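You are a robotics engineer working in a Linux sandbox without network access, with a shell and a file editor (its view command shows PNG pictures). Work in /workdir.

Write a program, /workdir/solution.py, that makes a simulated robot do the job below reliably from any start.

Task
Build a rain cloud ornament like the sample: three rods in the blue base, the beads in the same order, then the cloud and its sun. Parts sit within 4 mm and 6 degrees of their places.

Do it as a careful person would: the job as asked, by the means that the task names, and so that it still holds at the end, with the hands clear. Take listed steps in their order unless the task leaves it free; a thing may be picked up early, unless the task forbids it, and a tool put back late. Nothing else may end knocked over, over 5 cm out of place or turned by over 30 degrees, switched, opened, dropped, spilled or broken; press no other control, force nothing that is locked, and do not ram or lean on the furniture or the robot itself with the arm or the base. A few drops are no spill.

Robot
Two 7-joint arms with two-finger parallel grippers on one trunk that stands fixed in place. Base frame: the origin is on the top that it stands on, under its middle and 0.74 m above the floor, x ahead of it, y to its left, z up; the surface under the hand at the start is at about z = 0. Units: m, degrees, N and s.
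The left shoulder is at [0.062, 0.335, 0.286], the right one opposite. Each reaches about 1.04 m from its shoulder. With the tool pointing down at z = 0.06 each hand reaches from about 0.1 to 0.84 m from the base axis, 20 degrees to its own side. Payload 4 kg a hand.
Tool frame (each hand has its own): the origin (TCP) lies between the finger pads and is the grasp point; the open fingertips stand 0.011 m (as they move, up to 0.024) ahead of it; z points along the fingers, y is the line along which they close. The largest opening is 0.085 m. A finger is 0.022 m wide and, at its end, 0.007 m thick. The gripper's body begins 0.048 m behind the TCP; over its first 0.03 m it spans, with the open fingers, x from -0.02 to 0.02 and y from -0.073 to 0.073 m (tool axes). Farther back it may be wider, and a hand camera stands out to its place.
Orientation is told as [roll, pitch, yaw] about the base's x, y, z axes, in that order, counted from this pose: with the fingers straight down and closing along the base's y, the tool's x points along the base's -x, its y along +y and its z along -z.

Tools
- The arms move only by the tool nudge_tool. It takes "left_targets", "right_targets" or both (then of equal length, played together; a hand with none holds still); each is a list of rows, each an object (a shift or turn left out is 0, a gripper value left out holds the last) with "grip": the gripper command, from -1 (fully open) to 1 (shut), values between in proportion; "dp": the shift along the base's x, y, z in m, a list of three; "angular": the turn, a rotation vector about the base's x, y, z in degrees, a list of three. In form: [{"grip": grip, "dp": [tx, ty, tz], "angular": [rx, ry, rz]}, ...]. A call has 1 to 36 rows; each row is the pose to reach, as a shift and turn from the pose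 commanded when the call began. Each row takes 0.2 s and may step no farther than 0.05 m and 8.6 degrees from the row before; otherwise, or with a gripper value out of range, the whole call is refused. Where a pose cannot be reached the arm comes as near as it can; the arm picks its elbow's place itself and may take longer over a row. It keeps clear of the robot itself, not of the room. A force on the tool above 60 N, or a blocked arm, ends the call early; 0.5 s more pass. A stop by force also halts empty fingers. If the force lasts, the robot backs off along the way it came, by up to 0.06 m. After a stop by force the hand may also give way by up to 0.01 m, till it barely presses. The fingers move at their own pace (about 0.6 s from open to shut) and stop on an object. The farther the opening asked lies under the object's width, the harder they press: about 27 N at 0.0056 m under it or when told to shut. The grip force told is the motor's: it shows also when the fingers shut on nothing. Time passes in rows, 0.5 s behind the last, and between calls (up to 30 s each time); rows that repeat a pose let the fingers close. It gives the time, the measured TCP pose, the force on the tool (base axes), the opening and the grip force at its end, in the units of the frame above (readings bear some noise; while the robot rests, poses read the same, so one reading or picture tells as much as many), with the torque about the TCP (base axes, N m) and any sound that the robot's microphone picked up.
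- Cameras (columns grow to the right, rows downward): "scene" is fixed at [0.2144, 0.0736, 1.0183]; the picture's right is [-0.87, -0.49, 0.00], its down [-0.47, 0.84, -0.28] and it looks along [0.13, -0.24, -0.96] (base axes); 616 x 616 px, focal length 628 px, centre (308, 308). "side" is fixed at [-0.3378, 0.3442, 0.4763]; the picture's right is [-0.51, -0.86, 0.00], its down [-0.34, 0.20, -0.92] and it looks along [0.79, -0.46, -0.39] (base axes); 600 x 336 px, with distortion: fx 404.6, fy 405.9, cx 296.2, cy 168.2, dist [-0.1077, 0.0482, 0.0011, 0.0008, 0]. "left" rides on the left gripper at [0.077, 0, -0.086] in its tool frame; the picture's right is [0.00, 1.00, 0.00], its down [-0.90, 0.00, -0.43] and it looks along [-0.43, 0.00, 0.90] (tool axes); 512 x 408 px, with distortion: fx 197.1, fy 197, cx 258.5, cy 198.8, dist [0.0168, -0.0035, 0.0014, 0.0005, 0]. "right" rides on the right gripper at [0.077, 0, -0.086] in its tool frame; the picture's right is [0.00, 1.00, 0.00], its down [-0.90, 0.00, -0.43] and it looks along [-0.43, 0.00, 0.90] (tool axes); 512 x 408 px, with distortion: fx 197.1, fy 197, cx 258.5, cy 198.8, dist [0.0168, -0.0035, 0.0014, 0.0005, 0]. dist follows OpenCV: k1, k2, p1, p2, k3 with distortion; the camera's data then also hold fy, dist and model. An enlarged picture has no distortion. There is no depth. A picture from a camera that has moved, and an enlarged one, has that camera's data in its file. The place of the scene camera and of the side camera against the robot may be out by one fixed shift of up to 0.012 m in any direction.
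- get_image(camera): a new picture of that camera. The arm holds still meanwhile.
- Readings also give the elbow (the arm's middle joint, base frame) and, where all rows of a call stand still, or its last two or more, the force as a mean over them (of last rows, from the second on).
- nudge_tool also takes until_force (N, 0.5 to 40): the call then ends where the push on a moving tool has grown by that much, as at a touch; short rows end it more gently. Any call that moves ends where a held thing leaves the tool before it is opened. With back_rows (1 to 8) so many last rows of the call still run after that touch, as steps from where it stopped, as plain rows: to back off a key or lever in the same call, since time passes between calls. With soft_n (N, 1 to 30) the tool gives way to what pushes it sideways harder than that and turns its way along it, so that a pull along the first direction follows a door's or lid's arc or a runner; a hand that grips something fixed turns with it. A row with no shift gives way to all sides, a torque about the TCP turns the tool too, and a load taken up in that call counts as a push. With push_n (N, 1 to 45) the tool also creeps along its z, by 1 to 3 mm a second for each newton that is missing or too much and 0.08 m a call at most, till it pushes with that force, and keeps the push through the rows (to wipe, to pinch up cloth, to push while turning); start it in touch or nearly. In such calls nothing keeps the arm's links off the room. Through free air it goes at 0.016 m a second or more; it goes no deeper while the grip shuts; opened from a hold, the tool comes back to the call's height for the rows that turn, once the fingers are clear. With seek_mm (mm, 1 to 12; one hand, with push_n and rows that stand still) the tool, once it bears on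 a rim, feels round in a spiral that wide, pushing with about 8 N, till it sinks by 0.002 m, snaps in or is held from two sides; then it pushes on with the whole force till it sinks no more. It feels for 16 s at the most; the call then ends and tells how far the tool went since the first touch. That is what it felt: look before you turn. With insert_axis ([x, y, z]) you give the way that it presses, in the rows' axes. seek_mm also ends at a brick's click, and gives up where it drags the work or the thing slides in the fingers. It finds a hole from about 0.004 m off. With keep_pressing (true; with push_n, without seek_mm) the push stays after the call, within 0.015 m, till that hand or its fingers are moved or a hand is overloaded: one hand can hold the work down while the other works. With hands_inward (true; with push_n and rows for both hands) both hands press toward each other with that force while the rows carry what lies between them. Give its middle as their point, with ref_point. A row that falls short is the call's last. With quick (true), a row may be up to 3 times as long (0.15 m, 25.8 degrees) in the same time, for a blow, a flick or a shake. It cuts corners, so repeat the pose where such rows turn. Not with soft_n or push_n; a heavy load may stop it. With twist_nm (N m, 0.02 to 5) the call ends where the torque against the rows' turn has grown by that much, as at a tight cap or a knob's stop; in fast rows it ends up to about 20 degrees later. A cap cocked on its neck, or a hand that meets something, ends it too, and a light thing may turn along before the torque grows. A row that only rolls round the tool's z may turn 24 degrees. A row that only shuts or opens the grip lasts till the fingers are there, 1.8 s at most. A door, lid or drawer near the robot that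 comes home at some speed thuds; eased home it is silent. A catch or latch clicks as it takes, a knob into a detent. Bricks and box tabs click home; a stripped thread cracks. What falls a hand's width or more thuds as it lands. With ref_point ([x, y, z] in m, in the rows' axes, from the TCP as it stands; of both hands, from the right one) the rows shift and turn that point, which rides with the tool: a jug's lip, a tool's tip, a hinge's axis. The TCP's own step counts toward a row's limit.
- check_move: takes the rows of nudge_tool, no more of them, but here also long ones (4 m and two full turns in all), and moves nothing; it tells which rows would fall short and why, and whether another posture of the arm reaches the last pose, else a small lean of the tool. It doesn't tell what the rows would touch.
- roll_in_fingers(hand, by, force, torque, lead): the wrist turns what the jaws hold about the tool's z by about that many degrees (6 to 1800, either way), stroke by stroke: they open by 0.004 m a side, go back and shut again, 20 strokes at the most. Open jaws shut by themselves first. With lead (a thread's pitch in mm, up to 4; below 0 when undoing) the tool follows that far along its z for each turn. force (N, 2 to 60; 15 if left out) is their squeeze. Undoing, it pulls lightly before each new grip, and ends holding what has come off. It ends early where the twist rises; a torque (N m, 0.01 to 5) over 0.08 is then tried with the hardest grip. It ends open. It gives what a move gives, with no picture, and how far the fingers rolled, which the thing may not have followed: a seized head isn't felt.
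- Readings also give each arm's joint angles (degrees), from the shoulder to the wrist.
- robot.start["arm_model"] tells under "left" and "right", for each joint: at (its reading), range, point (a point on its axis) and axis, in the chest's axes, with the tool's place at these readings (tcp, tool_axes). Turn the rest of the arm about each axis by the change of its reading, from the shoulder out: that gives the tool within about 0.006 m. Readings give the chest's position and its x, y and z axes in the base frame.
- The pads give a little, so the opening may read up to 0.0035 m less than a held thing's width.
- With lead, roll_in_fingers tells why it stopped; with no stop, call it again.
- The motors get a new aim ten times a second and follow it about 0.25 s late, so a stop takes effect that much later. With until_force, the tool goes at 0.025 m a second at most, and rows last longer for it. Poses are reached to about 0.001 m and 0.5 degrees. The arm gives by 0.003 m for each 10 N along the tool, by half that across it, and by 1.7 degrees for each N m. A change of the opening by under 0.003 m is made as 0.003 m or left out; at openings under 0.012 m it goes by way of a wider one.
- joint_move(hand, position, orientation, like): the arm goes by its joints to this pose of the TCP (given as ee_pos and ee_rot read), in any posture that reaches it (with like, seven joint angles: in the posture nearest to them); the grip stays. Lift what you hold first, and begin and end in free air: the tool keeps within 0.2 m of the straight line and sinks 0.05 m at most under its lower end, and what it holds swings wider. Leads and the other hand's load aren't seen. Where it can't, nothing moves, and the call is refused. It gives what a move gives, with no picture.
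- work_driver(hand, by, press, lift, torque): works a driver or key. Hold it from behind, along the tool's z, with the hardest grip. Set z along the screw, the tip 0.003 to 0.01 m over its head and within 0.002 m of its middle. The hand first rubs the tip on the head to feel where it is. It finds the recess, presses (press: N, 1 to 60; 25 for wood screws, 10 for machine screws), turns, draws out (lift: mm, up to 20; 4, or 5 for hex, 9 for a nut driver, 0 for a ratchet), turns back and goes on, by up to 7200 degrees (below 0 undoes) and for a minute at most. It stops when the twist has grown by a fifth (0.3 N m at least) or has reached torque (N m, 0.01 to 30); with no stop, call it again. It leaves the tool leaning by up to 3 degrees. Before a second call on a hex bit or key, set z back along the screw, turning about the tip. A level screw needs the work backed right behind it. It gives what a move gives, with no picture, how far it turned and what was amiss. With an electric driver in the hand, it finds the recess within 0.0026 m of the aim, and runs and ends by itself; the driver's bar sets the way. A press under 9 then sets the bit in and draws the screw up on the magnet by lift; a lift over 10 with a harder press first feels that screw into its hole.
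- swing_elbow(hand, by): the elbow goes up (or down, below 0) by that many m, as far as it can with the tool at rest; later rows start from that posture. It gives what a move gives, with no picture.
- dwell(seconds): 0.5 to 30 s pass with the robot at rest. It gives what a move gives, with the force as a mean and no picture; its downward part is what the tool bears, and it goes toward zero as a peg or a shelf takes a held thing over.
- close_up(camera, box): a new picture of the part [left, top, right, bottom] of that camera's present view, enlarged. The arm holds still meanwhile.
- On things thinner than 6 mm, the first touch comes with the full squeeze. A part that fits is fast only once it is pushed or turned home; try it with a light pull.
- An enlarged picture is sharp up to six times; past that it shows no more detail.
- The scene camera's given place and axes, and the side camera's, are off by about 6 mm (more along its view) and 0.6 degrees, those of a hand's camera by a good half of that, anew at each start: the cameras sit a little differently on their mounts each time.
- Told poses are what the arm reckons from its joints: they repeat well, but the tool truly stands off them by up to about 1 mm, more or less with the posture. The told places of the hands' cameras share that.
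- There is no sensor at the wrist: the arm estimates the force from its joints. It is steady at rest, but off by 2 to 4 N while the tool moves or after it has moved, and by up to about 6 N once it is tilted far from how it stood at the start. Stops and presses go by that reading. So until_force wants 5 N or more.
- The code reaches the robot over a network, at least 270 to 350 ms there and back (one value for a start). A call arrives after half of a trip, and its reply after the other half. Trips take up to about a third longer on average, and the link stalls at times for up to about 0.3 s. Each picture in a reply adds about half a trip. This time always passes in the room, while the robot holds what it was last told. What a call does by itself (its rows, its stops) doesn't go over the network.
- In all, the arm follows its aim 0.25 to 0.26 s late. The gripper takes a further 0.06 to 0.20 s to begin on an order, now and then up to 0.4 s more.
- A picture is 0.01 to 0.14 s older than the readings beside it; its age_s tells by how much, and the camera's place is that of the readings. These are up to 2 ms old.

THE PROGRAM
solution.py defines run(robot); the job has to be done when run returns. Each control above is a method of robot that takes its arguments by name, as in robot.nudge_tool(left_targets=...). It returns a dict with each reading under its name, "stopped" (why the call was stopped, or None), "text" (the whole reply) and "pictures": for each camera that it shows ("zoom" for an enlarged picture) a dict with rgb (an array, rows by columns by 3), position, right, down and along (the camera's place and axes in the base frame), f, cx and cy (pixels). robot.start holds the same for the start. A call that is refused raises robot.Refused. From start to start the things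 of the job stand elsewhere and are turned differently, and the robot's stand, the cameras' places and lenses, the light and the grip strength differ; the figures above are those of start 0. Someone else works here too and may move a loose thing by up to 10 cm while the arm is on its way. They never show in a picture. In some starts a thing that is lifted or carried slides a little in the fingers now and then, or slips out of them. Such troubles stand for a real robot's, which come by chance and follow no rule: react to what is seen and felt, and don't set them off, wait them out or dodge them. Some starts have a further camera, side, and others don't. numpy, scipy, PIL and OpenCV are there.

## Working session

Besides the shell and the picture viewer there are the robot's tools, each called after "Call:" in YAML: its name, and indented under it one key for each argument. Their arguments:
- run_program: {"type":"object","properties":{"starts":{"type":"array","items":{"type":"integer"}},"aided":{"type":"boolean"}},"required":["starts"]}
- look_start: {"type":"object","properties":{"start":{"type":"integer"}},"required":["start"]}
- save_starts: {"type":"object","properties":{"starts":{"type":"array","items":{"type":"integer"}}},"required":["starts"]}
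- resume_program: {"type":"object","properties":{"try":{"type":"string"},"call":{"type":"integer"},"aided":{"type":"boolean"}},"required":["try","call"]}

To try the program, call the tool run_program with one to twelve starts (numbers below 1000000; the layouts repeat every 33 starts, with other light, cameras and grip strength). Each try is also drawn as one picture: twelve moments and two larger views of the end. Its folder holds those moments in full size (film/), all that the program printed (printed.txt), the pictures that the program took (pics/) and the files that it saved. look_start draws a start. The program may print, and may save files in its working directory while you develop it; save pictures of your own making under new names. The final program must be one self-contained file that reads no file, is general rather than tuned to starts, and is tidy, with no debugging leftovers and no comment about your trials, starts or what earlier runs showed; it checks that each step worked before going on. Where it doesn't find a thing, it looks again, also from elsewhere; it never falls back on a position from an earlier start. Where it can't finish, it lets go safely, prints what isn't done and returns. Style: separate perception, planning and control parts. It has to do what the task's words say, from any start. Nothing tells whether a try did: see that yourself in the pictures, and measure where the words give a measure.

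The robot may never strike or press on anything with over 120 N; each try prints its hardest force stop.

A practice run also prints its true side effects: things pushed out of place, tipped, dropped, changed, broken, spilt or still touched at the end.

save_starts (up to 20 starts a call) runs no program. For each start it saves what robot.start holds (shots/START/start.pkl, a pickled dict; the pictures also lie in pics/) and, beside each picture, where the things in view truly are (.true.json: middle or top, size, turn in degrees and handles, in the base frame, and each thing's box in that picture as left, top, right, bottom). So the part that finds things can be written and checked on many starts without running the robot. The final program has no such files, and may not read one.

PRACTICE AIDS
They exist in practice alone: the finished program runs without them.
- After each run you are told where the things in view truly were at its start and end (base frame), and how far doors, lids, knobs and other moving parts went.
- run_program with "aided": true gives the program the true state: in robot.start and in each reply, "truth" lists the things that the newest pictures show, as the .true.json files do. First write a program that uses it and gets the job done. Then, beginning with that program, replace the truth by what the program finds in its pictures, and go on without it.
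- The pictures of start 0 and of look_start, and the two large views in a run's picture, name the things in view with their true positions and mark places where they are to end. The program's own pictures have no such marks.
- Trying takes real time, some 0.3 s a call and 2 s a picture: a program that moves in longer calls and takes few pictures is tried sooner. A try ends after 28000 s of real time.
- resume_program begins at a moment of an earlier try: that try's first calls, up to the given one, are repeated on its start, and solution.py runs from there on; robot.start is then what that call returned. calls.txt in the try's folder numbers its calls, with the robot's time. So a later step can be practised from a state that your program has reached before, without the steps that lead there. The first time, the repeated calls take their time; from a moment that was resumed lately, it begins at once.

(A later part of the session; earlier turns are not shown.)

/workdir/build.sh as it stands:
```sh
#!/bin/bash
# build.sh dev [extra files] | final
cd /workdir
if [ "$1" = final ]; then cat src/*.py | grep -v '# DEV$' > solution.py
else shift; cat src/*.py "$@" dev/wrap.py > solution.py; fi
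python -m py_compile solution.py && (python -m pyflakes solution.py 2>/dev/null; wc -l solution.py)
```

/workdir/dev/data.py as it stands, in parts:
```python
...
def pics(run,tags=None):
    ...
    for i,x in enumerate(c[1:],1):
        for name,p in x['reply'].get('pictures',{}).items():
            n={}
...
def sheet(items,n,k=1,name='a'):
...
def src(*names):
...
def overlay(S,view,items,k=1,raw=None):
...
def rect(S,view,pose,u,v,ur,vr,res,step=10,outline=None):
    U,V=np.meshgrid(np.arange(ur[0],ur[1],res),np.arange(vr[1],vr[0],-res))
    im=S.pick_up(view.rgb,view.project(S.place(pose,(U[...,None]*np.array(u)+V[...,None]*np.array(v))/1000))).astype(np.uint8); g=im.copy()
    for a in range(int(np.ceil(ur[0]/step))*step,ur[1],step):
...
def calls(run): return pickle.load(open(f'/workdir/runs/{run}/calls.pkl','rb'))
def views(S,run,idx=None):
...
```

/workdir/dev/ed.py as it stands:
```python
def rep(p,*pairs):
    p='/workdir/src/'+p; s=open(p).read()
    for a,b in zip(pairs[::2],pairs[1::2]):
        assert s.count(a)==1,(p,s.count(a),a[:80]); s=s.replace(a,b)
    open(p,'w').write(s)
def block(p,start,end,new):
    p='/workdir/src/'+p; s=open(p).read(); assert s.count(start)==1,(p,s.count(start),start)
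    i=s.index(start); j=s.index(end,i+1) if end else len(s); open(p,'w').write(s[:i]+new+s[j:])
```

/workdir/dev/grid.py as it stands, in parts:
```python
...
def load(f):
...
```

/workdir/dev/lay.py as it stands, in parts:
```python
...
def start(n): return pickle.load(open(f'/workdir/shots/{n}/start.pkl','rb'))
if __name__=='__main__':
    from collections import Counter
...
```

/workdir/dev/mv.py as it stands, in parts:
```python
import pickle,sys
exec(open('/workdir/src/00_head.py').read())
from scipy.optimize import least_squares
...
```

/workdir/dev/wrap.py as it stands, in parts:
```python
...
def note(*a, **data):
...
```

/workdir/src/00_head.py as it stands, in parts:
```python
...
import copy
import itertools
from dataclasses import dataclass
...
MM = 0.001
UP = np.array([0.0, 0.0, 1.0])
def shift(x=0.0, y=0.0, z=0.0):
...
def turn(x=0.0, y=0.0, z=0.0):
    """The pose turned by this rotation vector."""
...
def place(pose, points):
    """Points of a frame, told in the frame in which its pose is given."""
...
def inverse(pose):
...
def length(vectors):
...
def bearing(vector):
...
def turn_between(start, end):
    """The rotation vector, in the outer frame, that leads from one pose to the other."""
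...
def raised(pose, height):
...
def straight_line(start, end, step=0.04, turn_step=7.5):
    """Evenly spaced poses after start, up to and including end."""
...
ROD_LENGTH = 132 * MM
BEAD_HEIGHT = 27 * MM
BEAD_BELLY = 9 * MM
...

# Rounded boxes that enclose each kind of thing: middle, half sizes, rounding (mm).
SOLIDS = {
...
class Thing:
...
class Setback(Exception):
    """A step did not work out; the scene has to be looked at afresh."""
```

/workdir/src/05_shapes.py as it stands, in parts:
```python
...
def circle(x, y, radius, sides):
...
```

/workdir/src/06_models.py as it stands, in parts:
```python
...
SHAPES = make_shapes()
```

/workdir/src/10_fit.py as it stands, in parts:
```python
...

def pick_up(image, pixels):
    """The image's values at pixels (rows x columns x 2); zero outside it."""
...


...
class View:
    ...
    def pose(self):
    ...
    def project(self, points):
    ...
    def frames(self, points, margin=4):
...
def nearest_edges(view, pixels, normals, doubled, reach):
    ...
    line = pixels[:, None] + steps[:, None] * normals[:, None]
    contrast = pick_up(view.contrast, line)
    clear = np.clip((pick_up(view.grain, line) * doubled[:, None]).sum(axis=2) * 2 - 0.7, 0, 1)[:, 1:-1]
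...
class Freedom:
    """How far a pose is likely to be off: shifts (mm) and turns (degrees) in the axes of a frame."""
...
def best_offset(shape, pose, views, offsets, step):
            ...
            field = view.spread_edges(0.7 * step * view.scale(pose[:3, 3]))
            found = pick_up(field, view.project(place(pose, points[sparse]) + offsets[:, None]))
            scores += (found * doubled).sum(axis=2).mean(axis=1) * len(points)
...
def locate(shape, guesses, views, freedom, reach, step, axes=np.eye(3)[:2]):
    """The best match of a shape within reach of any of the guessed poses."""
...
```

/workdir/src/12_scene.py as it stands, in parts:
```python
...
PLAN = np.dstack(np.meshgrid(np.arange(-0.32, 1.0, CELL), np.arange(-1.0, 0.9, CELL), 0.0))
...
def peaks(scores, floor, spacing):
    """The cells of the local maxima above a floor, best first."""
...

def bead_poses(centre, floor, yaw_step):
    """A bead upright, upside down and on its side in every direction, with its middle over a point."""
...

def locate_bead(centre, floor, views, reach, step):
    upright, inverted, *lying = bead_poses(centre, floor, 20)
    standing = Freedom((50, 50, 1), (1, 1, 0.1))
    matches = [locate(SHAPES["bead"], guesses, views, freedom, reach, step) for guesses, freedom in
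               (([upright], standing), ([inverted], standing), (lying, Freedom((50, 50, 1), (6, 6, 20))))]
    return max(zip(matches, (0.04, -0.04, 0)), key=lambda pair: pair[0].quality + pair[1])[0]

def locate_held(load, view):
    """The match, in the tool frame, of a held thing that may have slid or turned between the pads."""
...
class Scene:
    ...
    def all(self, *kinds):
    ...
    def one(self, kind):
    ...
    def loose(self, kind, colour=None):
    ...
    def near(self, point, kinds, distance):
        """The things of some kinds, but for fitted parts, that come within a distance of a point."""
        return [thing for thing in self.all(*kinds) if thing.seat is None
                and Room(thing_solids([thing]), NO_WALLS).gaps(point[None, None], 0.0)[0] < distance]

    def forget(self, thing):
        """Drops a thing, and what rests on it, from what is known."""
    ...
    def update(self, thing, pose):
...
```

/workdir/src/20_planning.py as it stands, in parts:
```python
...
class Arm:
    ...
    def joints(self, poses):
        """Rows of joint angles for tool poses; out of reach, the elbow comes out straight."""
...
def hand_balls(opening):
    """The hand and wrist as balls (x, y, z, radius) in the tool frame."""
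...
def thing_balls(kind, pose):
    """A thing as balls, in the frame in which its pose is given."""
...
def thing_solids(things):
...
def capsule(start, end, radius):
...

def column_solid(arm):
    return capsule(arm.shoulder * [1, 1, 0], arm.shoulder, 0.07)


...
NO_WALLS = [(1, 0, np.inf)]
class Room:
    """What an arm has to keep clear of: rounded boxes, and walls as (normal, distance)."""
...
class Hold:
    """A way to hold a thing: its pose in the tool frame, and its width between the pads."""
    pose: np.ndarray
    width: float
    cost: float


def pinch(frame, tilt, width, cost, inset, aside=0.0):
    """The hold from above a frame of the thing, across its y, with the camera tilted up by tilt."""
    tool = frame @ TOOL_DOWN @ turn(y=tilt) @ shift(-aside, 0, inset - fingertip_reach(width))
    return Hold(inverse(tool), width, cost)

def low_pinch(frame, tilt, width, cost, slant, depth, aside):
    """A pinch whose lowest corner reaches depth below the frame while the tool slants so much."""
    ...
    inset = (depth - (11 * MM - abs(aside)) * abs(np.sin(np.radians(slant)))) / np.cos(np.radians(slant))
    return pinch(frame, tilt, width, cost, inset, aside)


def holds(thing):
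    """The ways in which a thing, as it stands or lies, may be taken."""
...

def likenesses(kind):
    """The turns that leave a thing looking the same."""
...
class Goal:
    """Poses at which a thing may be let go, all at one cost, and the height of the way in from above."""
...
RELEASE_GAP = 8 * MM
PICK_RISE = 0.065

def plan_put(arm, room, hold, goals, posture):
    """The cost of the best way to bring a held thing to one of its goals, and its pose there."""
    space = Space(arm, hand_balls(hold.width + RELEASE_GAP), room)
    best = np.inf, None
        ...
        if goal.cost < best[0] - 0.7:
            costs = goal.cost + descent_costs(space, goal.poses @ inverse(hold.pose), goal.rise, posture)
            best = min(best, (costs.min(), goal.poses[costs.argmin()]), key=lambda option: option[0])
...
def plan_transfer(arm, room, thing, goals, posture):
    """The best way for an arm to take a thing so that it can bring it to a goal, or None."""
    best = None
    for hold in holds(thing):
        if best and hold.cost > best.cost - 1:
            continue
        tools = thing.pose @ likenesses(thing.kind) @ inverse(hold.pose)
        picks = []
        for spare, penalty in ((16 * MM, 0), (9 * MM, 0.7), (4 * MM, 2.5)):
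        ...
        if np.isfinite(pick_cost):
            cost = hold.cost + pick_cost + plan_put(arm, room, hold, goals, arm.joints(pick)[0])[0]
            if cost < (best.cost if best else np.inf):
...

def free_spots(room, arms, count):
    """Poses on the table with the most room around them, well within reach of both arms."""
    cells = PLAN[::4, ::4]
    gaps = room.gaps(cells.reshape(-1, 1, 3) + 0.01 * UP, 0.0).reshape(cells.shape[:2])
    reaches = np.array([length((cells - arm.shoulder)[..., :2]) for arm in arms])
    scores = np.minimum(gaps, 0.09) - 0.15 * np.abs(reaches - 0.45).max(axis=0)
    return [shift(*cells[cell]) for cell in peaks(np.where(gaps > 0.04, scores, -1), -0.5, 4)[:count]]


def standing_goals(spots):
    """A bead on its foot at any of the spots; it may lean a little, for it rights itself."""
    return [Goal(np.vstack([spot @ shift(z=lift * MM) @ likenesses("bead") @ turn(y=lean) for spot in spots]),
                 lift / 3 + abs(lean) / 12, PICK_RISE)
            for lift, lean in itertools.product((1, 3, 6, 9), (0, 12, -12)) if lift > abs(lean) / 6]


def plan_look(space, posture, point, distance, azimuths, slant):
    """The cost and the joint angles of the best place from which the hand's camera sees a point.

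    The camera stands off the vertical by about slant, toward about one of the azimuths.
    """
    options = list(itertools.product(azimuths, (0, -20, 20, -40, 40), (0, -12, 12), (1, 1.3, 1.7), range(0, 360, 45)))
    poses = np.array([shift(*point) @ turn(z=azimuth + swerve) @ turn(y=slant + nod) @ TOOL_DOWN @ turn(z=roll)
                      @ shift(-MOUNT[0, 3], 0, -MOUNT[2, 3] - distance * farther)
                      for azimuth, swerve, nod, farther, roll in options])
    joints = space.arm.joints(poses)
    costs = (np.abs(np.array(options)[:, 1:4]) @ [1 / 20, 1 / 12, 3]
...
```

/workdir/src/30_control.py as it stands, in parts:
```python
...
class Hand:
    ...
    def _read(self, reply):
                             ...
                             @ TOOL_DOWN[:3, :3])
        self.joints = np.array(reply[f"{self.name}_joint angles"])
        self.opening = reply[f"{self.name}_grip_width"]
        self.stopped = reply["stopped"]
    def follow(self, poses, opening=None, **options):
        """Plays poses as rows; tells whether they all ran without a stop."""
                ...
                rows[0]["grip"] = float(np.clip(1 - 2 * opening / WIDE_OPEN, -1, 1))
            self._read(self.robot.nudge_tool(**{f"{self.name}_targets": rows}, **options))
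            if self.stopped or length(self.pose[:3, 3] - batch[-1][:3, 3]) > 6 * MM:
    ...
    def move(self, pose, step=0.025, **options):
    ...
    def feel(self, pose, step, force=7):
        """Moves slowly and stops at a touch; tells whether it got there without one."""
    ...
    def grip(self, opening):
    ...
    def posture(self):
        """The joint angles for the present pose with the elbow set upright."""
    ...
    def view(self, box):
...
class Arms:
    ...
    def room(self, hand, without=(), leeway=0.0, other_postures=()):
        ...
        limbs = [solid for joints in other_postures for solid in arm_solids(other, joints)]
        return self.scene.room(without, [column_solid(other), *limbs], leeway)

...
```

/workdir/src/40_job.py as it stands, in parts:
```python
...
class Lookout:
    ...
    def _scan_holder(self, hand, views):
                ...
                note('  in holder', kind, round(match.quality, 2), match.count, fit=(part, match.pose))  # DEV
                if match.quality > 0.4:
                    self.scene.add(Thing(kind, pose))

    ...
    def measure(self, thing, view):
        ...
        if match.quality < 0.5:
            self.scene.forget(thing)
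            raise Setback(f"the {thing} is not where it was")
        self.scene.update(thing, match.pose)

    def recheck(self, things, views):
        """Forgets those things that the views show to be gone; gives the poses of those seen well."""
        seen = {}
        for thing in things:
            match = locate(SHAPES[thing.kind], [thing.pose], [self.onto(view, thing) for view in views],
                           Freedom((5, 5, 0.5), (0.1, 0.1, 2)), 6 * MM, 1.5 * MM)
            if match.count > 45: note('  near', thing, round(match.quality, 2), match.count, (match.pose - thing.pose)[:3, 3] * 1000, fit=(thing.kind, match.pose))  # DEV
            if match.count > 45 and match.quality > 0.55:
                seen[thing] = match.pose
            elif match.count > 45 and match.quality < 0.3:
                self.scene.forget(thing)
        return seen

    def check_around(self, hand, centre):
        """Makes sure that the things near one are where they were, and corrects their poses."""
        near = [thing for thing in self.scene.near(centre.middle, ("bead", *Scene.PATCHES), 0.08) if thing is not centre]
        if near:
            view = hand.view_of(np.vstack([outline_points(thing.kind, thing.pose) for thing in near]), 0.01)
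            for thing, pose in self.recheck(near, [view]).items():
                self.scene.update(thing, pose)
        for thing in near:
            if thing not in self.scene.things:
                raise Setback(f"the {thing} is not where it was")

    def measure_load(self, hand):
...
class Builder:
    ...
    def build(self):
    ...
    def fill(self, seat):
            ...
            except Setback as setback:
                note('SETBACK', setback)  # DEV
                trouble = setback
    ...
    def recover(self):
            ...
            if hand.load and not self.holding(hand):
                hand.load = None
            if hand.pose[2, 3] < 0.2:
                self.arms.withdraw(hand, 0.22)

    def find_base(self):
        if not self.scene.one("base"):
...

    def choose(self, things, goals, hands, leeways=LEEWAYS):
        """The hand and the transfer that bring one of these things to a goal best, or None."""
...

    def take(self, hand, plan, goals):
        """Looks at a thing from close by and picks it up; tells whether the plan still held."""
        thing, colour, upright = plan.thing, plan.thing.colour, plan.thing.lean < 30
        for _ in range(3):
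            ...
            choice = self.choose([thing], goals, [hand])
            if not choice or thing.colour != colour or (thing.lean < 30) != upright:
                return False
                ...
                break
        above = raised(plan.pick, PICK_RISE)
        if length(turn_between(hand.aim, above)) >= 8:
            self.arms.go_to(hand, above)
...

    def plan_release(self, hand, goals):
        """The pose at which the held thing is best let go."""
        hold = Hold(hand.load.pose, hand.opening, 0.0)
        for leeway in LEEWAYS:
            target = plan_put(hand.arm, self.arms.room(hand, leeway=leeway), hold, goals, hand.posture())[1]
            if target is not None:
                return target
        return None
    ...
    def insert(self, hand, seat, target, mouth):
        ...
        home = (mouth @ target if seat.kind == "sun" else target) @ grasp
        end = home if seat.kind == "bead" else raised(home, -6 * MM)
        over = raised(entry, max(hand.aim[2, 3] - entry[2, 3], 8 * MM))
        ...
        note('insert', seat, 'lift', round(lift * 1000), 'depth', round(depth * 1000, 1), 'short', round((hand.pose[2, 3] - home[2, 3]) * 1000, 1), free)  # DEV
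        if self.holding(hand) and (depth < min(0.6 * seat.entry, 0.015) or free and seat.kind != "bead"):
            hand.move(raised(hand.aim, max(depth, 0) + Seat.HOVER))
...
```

View /workdir/view/a.png

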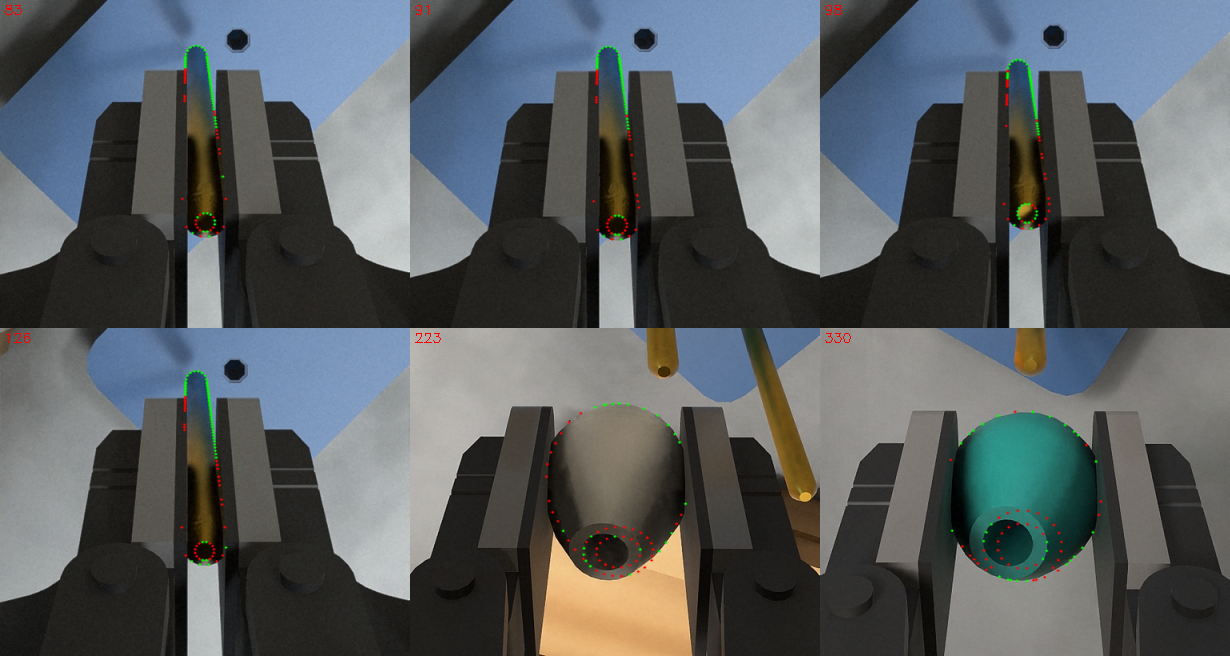

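```bash
cd /workdir && python - <<'E'
import sys; sys.path.insert(0,'dev')
from ed import *
block('12_scene.py','def locate_held','SUPPORTS =','''def locate_held(load, view):
    """The match, in the tool frame, of a held thing that may have slid or turned between the pads."""
    shape, slide, aside, swing, tips = {"bead": ("bead", 8, 5, 15, (-8, 0, 8)), "rod": ("rod ends", 14, 0.3, 3, (0,)),
                                        "cloud": ("cloud", 12, 5, 9, (0,)), "sun": ("sun", 12, 5, 9, (0,))}[load.kind]
    pads = view.tool @ shift(z=0.012) @ turn(y=bearing(-view.tool[2, [2, 0]]))  # its z points downhill
    guesses = [pads @ shift(z=slide * 0.6 * MM) @ turn(tip, angle) @ inverse(pads) @ view.tool @ load.pose
               for angle in np.linspace(-swing, swing, 9) for tip in tips]
    squareness = 0.5 + max(tips) / 2
    freedom = Freedom((aside, 1, 20), (squareness, swing / 3, squareness), pads)
    match = locate(SHAPES[shape], guesses, [view], freedom, (aside * MM, slide * MM), 0.7 * MM, pads[:3, [0, 2]].T)
    match.pose = inverse(view.tool) @ match.pose
    return match


''')
E
cat > dev/t_held.py <<'E'
import sys; sys.path.insert(0,'/workdir/dev')
from data import *
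S=src(); S.note=lambda *a,**k:None
kinds=sys.argv[1].split(','); res={}; bad=[]
for d in sorted(sum((glob.glob(f'/workdir/runs/{a}*') for a in sys.argv[2:]),[])):
    r=os.path.basename(d); c=calls(r); idx=[i for i,x in enumerate(c) if any('prior' in n and n['fit'][0] in kinds for n in x['notes'])]
    for e in views(S,r,idx):
        k=e['fit'][0]; m=S.locate_held(S.Thing(k,e['prior']),e['view']); dd=S.place(S.inverse(e['prior']),m.pose[:3,3])*1000
        res.setdefault(k,[]).append(np.r_[m.quality,dd,S.turn_between(e['prior'],m.pose)])
        if m.quality<0.5 or np.abs(dd).max()>(1.5 if k=='rod' else 3): print(r,e['i'],k,res[k][-1],m.count); bad.append((overlay(S,e['view'],[(S.SHAPES[k],e['view'].tool@m.pose)],1,e['pic']['rgb']),f"{r} {e['i']}"))
for k,v in res.items(): v=np.array(v); print(k,len(v),'mean',v.mean(0),'sd',v.std(0),'minq',v[:,0].min())
if bad: sheet(bad[:6],3,0.8)
E
python dev/t_held.py rod,bead,cloud,sun 008 009
```

```text
009_start10 91 rod [ 0.5  -0.12  0.04  0.81 -0.04 -0.07 -0.01] 32
009_start10 98 rod [ 0.58  4.1   0.02 -1.26  0.01 -2.23  0.  ] 34
009_start10 106 rod [ 0.63 -1.02  0.06  1.59 -0.05  0.34 -0.02] 33
009_start10 126 rod [ 0.46 -0.73 -0.11 -1.13  0.05  0.41  0.02] 32
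009_start6 130 bead [ 0.87 -1.7   0.51  3.8  -3.14 -7.26  3.19] 66
rod 29 mean [ 0.58  0.09 -0.03 -0.15  0.02 -0.06  0.01] sd [0.06 0.97 0.18 0.73 0.07 0.51 0.02] minq 0.4634718647888459
bead 72 mean [ 0.82  0.28  0.05  0.31 -0.4  -0.04  0.31] sd [0.04 0.87 0.24 0.65 1.53 1.07 1.57] minq 0.6944041351588153
cloud 4 mean [0.82 0.15 0.02 0.48 0.03 0.34 0.03] sd [0.03 0.3  0.04 0.42 0.05 0.14 0.06] minq 0.7926756754555965
sun 4 mean [ 0.7   0.45 -0.03 -0.56 -0.04  0.04  0.06] sd [0.05 0.37 0.03 0.31 0.18 0.18 0.21] minq 0.6392773510890216
```

```bash
cd /workdir && cat > dev/mock.py <<'E'
import sys,os,time; sys.path.insert(0,'/workdir/dev')
from data import *
import lay
from scipy.spatial.transform import Rotation
S=src(); LOG=[]; S.note=lambda *a,**k:LOG.append(' '.join(map(str,a)))
class Mock:
    class Refused(Exception): pass
    def __init__(s,start):
        s.start=dict(start); s.start.setdefault('stopped',None); s.st={k:v for k,v in s.start.items() if k!='pictures'}; s.width=0; s.deg=0
    def joint_move(s,hand,position,orientation,like):
        s.deg+=np.abs(np.subtract(like,s.st[hand+'_joint angles'])).max()
        s.st.update({hand+'_ee_pos':position,hand+'_ee_rot':orientation,hand+'_joint angles':like}); return dict(s.st)
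    def nudge_tool(s,**a):
        for h in s.hands:
            r=a.get(h.name+'_targets')
            if r:
                p=S.shift(*(h.aim[:3,3]+r[-1]['dp']))@S.turn(*r[-1]['angular'])@S.shift(*-h.aim[:3,3])@h.aim
                s.st[h.name+'_ee_pos']=p[:3,3]; s.st[h.name+'_ee_rot']=Rotation.from_matrix((p@S.TOOL_DOWN)[:3,:3]).as_euler('xyz',degrees=True)
                j=h.arm.joints(p)[0]; j[6]+=360*round((h.joints[4]+h.joints[6]-j[4]-j[6])/360); s.st[h.name+'_joint angles']=j
                if 'grip' in r[0]: s.st[h.name+'_grip_width']=(1-r[0]['grip'])/2*.085 if r[0]['grip']<1 else s.width
        return dict(s.st)
    def get_image(s,camera): return {'pictures':{camera:dict(rgb=np.zeros((408,512,3)),f=197,cx=256,cy=204)}}
def logged(run):
    c=calls(run); ns=[n for x in c for n in x['notes'] if 'things' in n]; n=next((n for n in ns if len(n['things'])==18),ns[-1])
    first=[m for m in ns if not any(t[3] is not None for t in m['things'])][-1]
    return c[0]['reply'],[S.Thing(*t) for t in n['things']],first['open']
def builder(start,things,open_points):
    r=Mock(start); b=S.Builder(r); r.hands=b.hands; L=b.lookout
    b.scene.things=list(things); b.scene.open_points=open_points
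    for h in b.hands: h.view_of=lambda *a:None; b.arms.draw_in(h)
    L.first_survey=lambda:None; L.search=lambda *a:None
    L.read_sample=lambda:([['blue','white','teal'],['teal','blue','white'],['white','teal','blue']],-1)
    L.orient_base=L.measure=L.check_around=L.measure_load=lambda *a:None
    L.measure_mouth=lambda *a:np.eye(4); L.shows_seated=lambda *a:True; L.inspect=lambda s:s
    take=b.take
    def t(hand,plan,goals):
        choose=b.choose
        def ch(*a,**k):
            c=choose(*a,**k)
            if c: r.width=c[1].hold.width-0.001
            return c
        b.choose=ch
        try: return take(hand,plan,goals)
        finally: b.choose=choose
    b.take=t
    def ins(hand,seat,target,mouth): hand.move(target@S.inverse(hand.load.pose)); b.let_go(hand,max(seat.entry+.014-(target-b.scene.one('base').pose@seat.pose)[2,3],.055)); return True
    b.insert=ins
    return b
def plot(scene,name='a',extra=()):
    im=np.full((700,900,3),255,np.uint8); P=lambda p:np.int32(np.c_[450-np.array(p)[:,1]*600,520-np.array(p)[:,0]*600])
    cv2.polylines(im,[P(scene.open_points)],True,(0,160,0))
    for pose,half,rd in scene.fixed+S.thing_solids(scene.things)+list(extra):
        c=S.place(pose,np.array(list(__import__('itertools').product(*[(-h,h) for h in half]))))[:,:2]
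        cv2.polylines(im,[cv2.convexHull(P((c[:,None]+S.circle(0,0,rd,12)).reshape(-1,2)))],True,(0,0,0))
    return im
if __name__=='__main__':
    for d in sorted(sum((glob.glob(f'/workdir/runs/{a}') for a in sys.argv[1:]),[])):
        LOG.clear(); t0=time.time(); b=builder(*logged(os.path.basename(d))); left=b.build()
        print(os.path.basename(d),round(time.time()-t0),left[:1],'picks',sum(l.startswith('grip') for l in LOG),'maxcost',max(float(l.split(' slant')[0].split()[-1]) for l in LOG if l.startswith('PLAN')),sorted({l[:60] for l in LOG if l.startswith(('SETBACK','NO WAY'))})[:3],flush=True)
E
python - <<'E'
import sys; sys.path.insert(0,'dev')
from mock import *
ims=[]
for r in ('009_start1','009_start2','009_start10','009_start6'):
    b=builder(*logged(r)); ims.append((plot(b.scene,extra=[S.column_solid(h.arm) for h in b.hands]),r))
    print(r,[(t.colour,(t.middle*1000).round(),round(t.lean),round(S.bearing(t.pose[:3,2]))) for t in b.scene.all('bead') if t.lean>20],[h.arm.shoulder for h in b.hands])
sheet(ims,2,0.7)
E
```

```text
009_start1 [('white', array([181., 194.,  11.]), 106, 135)] [array([0.06, 0.33, 0.29]), array([ 0.06, -0.33,  0.29])]
009_start2 [('teal', array([122., 188.,  12.]), 106, 110)] [array([0.06, 0.33, 0.29]), array([ 0.06, -0.33,  0.29])]
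009_start10 [] [array([0.06, 0.33, 0.29]), array([ 0.06, -0.33,  0.29])]
009_start6 [] [array([0.06, 0.33, 0.29]), array([ 0.06, -0.33,  0.29])]
```

View /workdir/view/a.png

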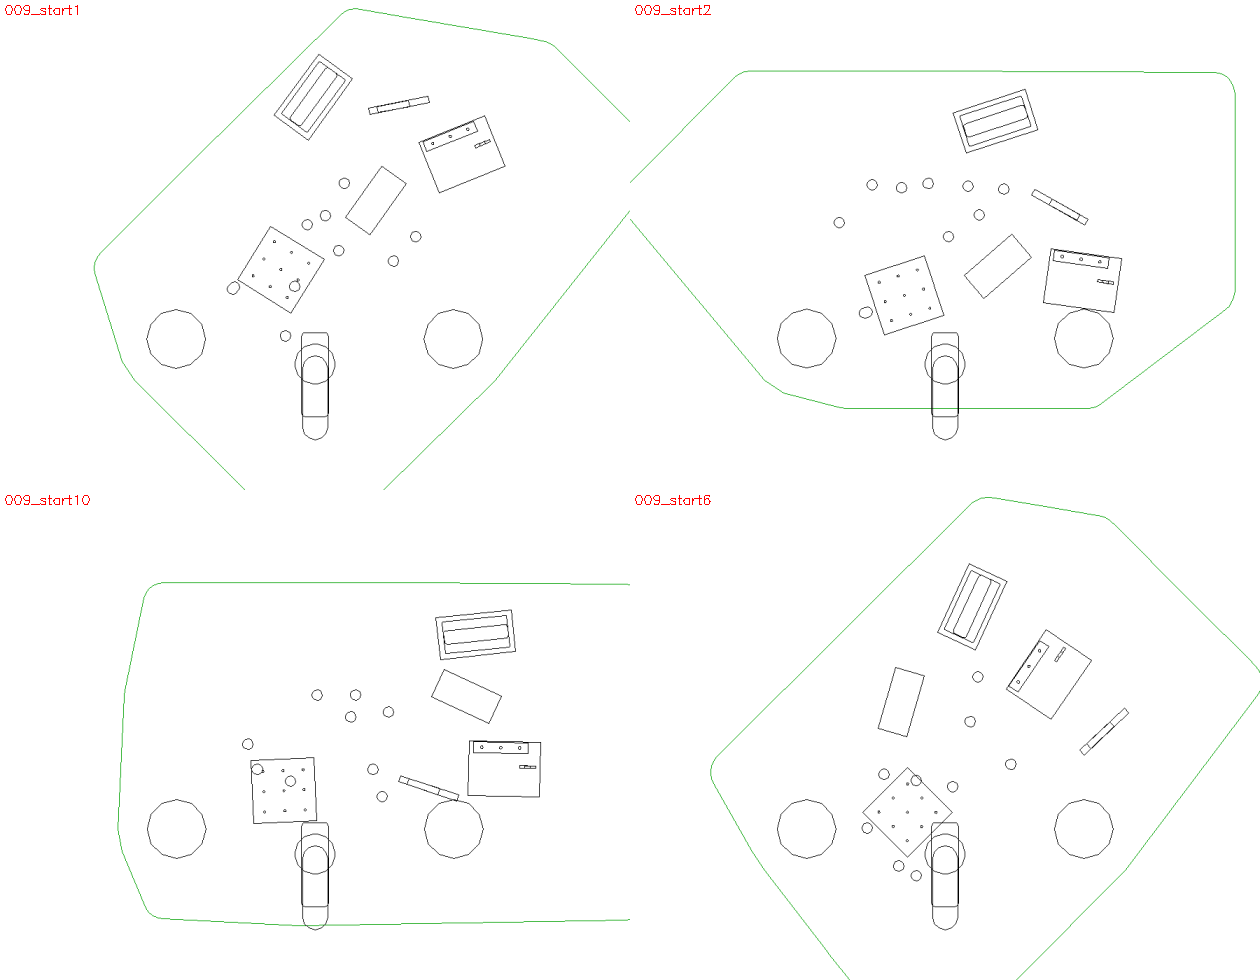

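```bash
cd /workdir && python - <<'E'
import sys; sys.path.insert(0,'dev')
from data import *
S=src(); S.note=lambda *a,**k:None
ims=[]
for r in ('009_start10','009_start2'):
  n=0
  for e in views(S,r,range(10,62)):
    v=e['view']
    for y in (.335,-.335):
        rings=np.vstack([np.c_[S.circle(.062,y,.05,40),np.full(40,z)] for z in (0,.05,.1,.15,.2,.25)])
        if v.frames(rings[:160]).mean()>0.95 and n<3 and v.focal<450:
            im=e['pic']['rgb'].copy(); n+=1
            for p in v.project(rings): cv2.circle(im,tuple(int(a) for a in p),1,(255,0,0),-1)
            ims.append((im,f"{r} {e['i']}"))
sheet(ims,3,0.8)
E
```

```text
(no output)
```

View /workdir/view/a.png

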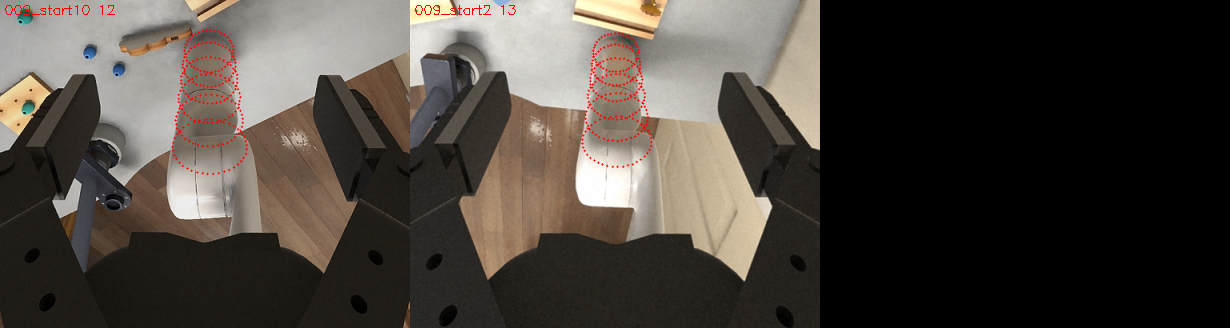

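```bash
cd /workdir && python - <<'E'
import sys; sys.path.insert(0,'dev')
from ed import *
rep('00_head.py','''# Rounded boxes''','''# How each part can rest on a flat surface, with its middle over the origin.
RESTS = {
    "bead": [shift(), shift(z=12 * MM) @ turn(y=106) @ shift(z=-12.5 * MM)],
    "cloud": [shift()] + [shift(z=7.4 * MM) @ turn(x=face) @ shift(z=-29 * MM) for face in (90, -90)],
    "rod": [shift(z=3 * MM) @ turn(y=90) @ shift(z=-ROD_LENGTH / 2)],
    "sun": [shift(z=3 * MM) @ turn(x=90) @ shift(z=-39 * MM)],
}

# Rounded boxes''')
rep('20_planning.py','''def column_solid(arm):
    return capsule(arm.shoulder * [1, 1, 0], arm.shoulder, 0.07)
''','''def column_solids(arm):
    return [capsule(arm.shoulder * [1, 1, 0], arm.shoulder, 0.053), (shift(*arm.shoulder), np.zeros(3), 0.078)]
''','''    width: float
    cost: float


def pinch(frame, tilt, width, cost, inset, aside=0.0):''','''    width: float
    cost: float
    grazing: bool  # the thing is so thin that the fingers have to feel for what it lies on


def pinch(frame, tilt, width, cost, inset, aside=0.0, grazing=False):''','Hold(inverse(tool), width, cost)','Hold(inverse(tool), width, cost, grazing)',
'return pinch(frame, tilt, width, cost, inset, aside)','return pinch(frame, tilt, width, cost, inset, aside, depth < 3 * MM)',
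'''        tools = thing.pose @ likenesses(thing.kind) @ inverse(hold.pose)
''','''        tools = thing.pose @ turns @ inverse(hold.pose)
''','''    best = None
    for hold in holds(thing):''','''    best, turns = None, likenesses(thing.kind)
    if thing.kind == "rod":
        turns = np.r_[turns, shift(z=ROD_LENGTH) @ turn(x=180) @ turns]
    for hold in holds(thing):''','''def plan_put(arm, room, hold, goals, posture):''','''def plan_put(arm, room, grasp, width, goals, posture):''',
'hand_balls(hold.width + RELEASE_GAP)','hand_balls(width + RELEASE_GAP)','goal.poses @ inverse(hold.pose)','goal.poses @ inverse(grasp)',
'plan_put(arm, room, hold, goals, arm.joints(pick)[0])','plan_put(arm, room, hold.pose, hold.width, goals, arm.joints(pick)[0])')
block('20_planning.py','def holds(thing)','def likenesses','''def bead_holds(lean):
    belly = shift(z=BEAD_BELLY)
    if lean < 30:
        return [low_pinch(belly, tilt, 25 * MM, cost, tilt, 7.3 * MM, 2.5 * MM)
                for tilt, cost in ((12, 0), (0, 0), (24, 1), (-12, 0.7), (-24, 2), (34, 3))]
    across = [low_pinch(belly, side * tilt, 25 * MM, abs(tilt - lean) / 30, side * (tilt - lean), 10.3 * MM, 2.5 * MM)
              for tilt in (106, 88, 124, 64, 58, 52, 46, 143, 160, 180) if abs(tilt - lean) < 63 for side in (1, -1)]
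    ends = [low_pinch(shift(z=BEAD_HEIGHT / 2) @ turn(x=end), tilt, 28 * MM, 2, tilt, 6 * MM, 0)
            for end in (90, -90) for tilt in (0, 20, -20)]
    return across + ends


def cloud_holds(lean):
    if lean < 45:
        return [pinch(shift(x * MM, 0, z * MM) @ turn(z=yaw), tilt, 15 * MM, abs(x) / 25 + abs(tilt - 12) / 20, 14 * MM)
                for x, z in ((-3, 36), (-30, 40), (25, 28), (52, 26), (-55, 26))
                for tilt in (12, 0, 24, -12, 40, -30) for yaw in (180, 0)]
    return [low_pinch(shift(x * MM, 0, height / 2) @ turn(x=face) @ turn(z=yaw), tilt, height, abs(x) / 40 + abs(tilt) / 15,
                      tilt, 5.6 * MM, 0)
            for x, height in ((-21, 58.5 * MM), (59, 36.5 * MM))
            for face in (90, -90) for yaw in (0, 180) for tilt in (0, 20, -20, 40, -40)]


def holds(thing):
    """The ways in which a thing, as it stands or lies, may be taken."""
    if thing.kind == "bead":
        return bead_holds(thing.lean)
    if thing.kind == "cloud":
        return cloud_holds(thing.lean)
    if thing.lean < 30:
        height, inset = (112, 16) if thing.kind == "rod" else (44, 14)
        return [pinch(shift(z=height * MM), tilt, 6 * MM, abs(tilt) / 12, inset * MM) for tilt in (0, 10, -10, 20, -20, 35, -35)]
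    frames, width = [shift(z=z * MM) for z in (112, 92, 72)], 6 * MM
    if thing.kind == "sun":
        frames, width = [shift(z=39 * MM) @ turn(z=90)], 41 * MM
    return [low_pinch(frame, side * (90 - slant), width, number + slant / 20, -side * slant, 2.2 * MM, 7 * MM)
            for number, frame in enumerate(frames) for slant in (0, 15, 30) for side in (-1, 1)]


''')
block('20_planning.py','def free_spots','def plan_look','''def free_spots(room, arms, count):
    """Poses on the table with the most room around them, well within reach of both arms."""
    cells = PLAN[::4, ::4]
    gaps = room.gaps(cells.reshape(-1, 1, 3) + 0.01 * UP, 0.0).reshape(cells.shape[:2])
    reaches = np.array([length((cells - arm.shoulder)[..., :2]) for arm in arms])
    scores = np.minimum(gaps, 0.09) - 0.15 * np.abs(reaches - 0.45).max(axis=0)
    ahead = cells[..., 0] > arms[0].shoulder[0] + 0.08
    return [shift(*cells[cell]) for cell in peaks(np.where(ahead & (gaps > 0.04), scores, -1), -0.5, 4)[:count]]


def free_rests(kind, room, arms):
    """Poses in which a part could rest on free spots of the table, facing every way."""
    poses = [spot @ turn(z=yaw) @ rest for spot in free_spots(room, arms, 3) for rest in RESTS[kind]
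             for yaw in range(0, 1 if rest is RESTS["bead"][0] else 360, 40)]
    balls = np.array([thing_balls(kind, pose) for pose in poses])
    return [pose for pose, own in zip(poses, balls) if room.gaps(own[None, :, :3], own[:, 3])[0] > 0.015]


def resting_goals(kind, pose, cost):
    """A thing may be let go a little above its resting place; an upright bead may also lean a little."""
    leans = (0, 12, -12) if kind == "bead" and pose[2, 2] > 0.9 else (0,)
    return [Goal(raised(pose, lift * MM) @ likenesses(kind) @ turn(y=lean), cost + lift / 3 + abs(lean) / 12, PICK_RISE)
            for lift, lean in itertools.product((1, 3, 6, 9), leans) if lift > abs(lean) / 6]


''')
rep('30_control.py','[column_solid(other), *limbs]','column_solids(other) + limbs')
block('12_scene.py','def bead_poses','    standing = Freedom','''def locate_bead(centre, floor, views, reach, step):
    """The best match of a bead near a point, be it upright, upside down or on its side."""
    upright = shift(centre[0], centre[1], floor)
    inverted = upright @ shift(z=BEAD_HEIGHT) @ turn(x=180)
    lying = [upright @ turn(z=yaw) @ RESTS["bead"][1] for yaw in range(0, 360, 20)]
''')
block('40_job.py','    def choose(self','    def take(self','''    def choose(self, things, goals, hands):
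        """The hand and the transfer that bring one of these things to a goal best, or None."""
        for leeway in LEEWAYS:
            options = [(hand, plan_transfer(hand.arm, self.arms.room(hand, [thing], leeway), thing, goals, hand.posture()))
                       for hand in hands for thing in things]
            options = [(hand, plan) for hand, plan in options if plan]
            if options:
                return min(options, key=lambda option: option[1].cost + 2 * option[0].pose[2, 3])
        return None

    def fetch(self, seat):
        """Takes a part for a seat in a way that lets it be put there; gives the hand that holds it."""
        for _ in range(6):
            parts = self.scene.loose(seat.kind, seat.colour)
            if not parts:
                raise Setback(f"no {seat} was found")
            goals = seat.goals(self.scene.one("base").pose)
            choice = self.choose([part for part in parts if part.kind != "bead" or part.lean < 30], goals, self.hands)
            if not choice:
                self.rearrange(parts, goals)
            elif self.take(*choice, goals):
                return choice[0]
        raise Setback(f"no {seat} can be taken")

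    def stopovers(self, part, goals):
        """Goals on the table from which one more transfer would bring a part to one of these goals."""
        found = []
        for pose in free_rests(part.kind, self.scene.room([part]), [hand.arm for hand in self.hands]):
            plans = [plan_transfer(hand.arm, self.arms.room(hand, [part]), Thing(part.kind, pose), goals, hand.posture())
                     for hand in self.hands]
            if any(plans):
                found.append((min(plan.cost for plan in plans if plan), pose))
        found.sort(key=lambda option: option[0])
        return [goal for cost, pose in found[:6] for goal in resting_goals(part.kind, pose, cost - found[0][0])]

    def rearrange(self, parts, goals):
        """Moves one of these parts to where it is fewer transfers from the goals, or else a bead out of the way."""
        routes = {part: goals for part in parts}
        for depth in range(3):
            for part in parts:
                routes[part] = [goal for goal in self.stopovers(part, routes[part])
                                if depth or part.kind != "bead" or goal.poses[0, 2, 2] > 0.9]
                if self.shift_to(part, routes[part]):
                    return
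        for bead in self.scene.near(parts[0].middle, ["bead"], 0.15):
            poses = free_rests("bead", self.scene.room(), [hand.arm for hand in self.hands])
            if self.shift_to(bead, [goal for pose in poses for goal in resting_goals("bead", pose, 3 - 3 * pose[2, 2])]):
                return
        self.scene.forget(parts[0])
        raise Setback(f"the {parts[0]} is out of the hands' reach")

    def shift_to(self, thing, goals):
        """Sets about moving a thing to a goal on the table; tells whether there was a way."""
        choice = self.choose([thing], goals, self.hands)
        if choice and self.take(*choice, goals):
            self.set_down(choice[0], goals)
        return bool(choice)

''')
rep('40_job.py','thing, colour, upright = plan.thing, plan.thing.colour, plan.thing.lean < 30','thing, colour, lean = plan.thing, plan.thing.colour, plan.thing.lean',
'(thing.lean < 30) != upright','abs(thing.lean - lean) > 30','''        hold = Hold(hand.load.pose, hand.opening, 0.0)
        for leeway in LEEWAYS:
            target = plan_put(hand.arm, self.arms.room(hand, leeway=leeway), hold, goals, hand.posture())[1]
''','''        for leeway in LEEWAYS:
            room = self.arms.room(hand, leeway=leeway)
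            target = plan_put(hand.arm, room, hand.load.pose, hand.opening, goals, hand.posture())[1]
''','''        hand.load = None
        hand.move(raised(hand.aim, rise))
''','''        hand.load = None
        if abs(hand.aim[2, 1]) > 0.7:  # one finger is under the thing
            hand.move(hand.aim @ shift(z=-0.022), 6 * MM)
        hand.move(raised(hand.aim, rise))
''','''else raised(home, -6 * MM)''','''else raised(home, -10 * MM)''','''or free and seat.kind != "bead"):''','''or free and seat.kind in ("cloud", "sun")):''',
'''        if match.quality > 0.4:
            hand.load.pose''','''        if match.quality > (0.35 if hand.load.kind == "rod" else 0.45):
            hand.load.pose''',"note('SETBACK', setback)","note('SETBACK', setback, scene=[(t.kind, t.pose, t.colour, t.seat) for t in self.scene.things])")
block('40_job.py','        above = raised(plan.pick, PICK_RISE)\n','    def plan_release','''        self.scene.forget(thing)
        self.pick_up(hand, plan)
        return True

    def pick_up(self, hand, plan):
        thing, above = plan.thing, raised(plan.pick, PICK_RISE)
        if length(turn_between(hand.aim, above)) >= 8:
            self.arms.go_to(hand, above)
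        approach = straight_line(hand.aim, above) + straight_line(above, raised(plan.pick, 0.036), 0.02)
        free = hand.follow(approach, plan.opening) and hand.feel(raised(plan.pick, 2 * MM * plan.hold.grazing), 4 * MM)
        if free and plan.hold.grazing:
            free = hand.feel(raised(plan.pick, -7 * MM), MM)
        if not free:
            if hand.pose[2, 3] - plan.pick[2, 3] > 2.5 * MM:
                raise Setback(f"the fingers met something on their way to the {thing}")
            hand.move(raised(hand.aim, MM))
        self.origin = plan.pick @ plan.hold.pose
        grasp = inverse(raised(plan.pick, hand.aim[2, 3] - plan.pick[2, 3])) @ self.origin
        hand.grip(0.0)
        note('grip', hand.opening, (hand.pose - plan.pick)[:3, 3] * 1000)  # DEV
        if abs(hand.opening - plan.hold.width + MM) > 3 * MM:
            hand.grip(plan.opening)
            raise Setback(f"the fingers did not close on the {thing}")
        hand.load = Thing(thing.kind, grasp, thing.colour)
        if not hand.move(above, 0.02) or not self.holding(hand):
            raise Setback(f"the {thing} did not come along")

''')
rep('12_scene.py','''        """The things of some kinds, but for fitted parts, that come within a distance of a point."""
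        return [thing for thing in self.all(*kinds) if thing.seat is None
                and Room(thing_solids([thing]), NO_WALLS).gaps(point[None, None], 0.0)[0] < distance]
''','''        """The things of some kinds, but for fitted parts, within a distance of a point; nearest first."""
        gaps = {thing: Room(thing_solids([thing]), NO_WALLS).gaps(point[None, None], 0.0)[0]
                for thing in self.all(*kinds) if thing.seat is None}
        return [thing for thing in sorted(gaps, key=gaps.get) if gaps[thing] < distance]
''')
E
sed -i 's/pick_up(image, pixels)/sample_at(image, pixels)/; s/pick_up(self\.\(contrast\|rgb\)/sample_at(self.\1/g; s/pick_up(view\./sample_at(view./; s/pick_up(field/sample_at(field/' src/10_fit.py; sed -i 's/S.pick_up/S.sample_at/' dev/data.py; grep -n "pick_up" src/*.py; python dev/mock.py '009*'
```

```text
src/40_job.py:431:        self.pick_up(hand, plan)
src/40_job.py:434:    def pick_up(self, hand, plan):
009_start1 58 [] picks 16 maxcost 9.8 []
009_start10 11 [] picks 14 maxcost 6.2 []
009_start13 12 [] picks 14 maxcost 4.5 []
009_start2 54 [] picks 16 maxcost 11.8 []
009_start6 10 [] picks 14 maxcost 6.1 []
009_start8 10 [] picks 14 maxcost 4.6 []
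```

```bash
cd /workdir && ./build.sh dev
```

```text
1986 solution.py
```

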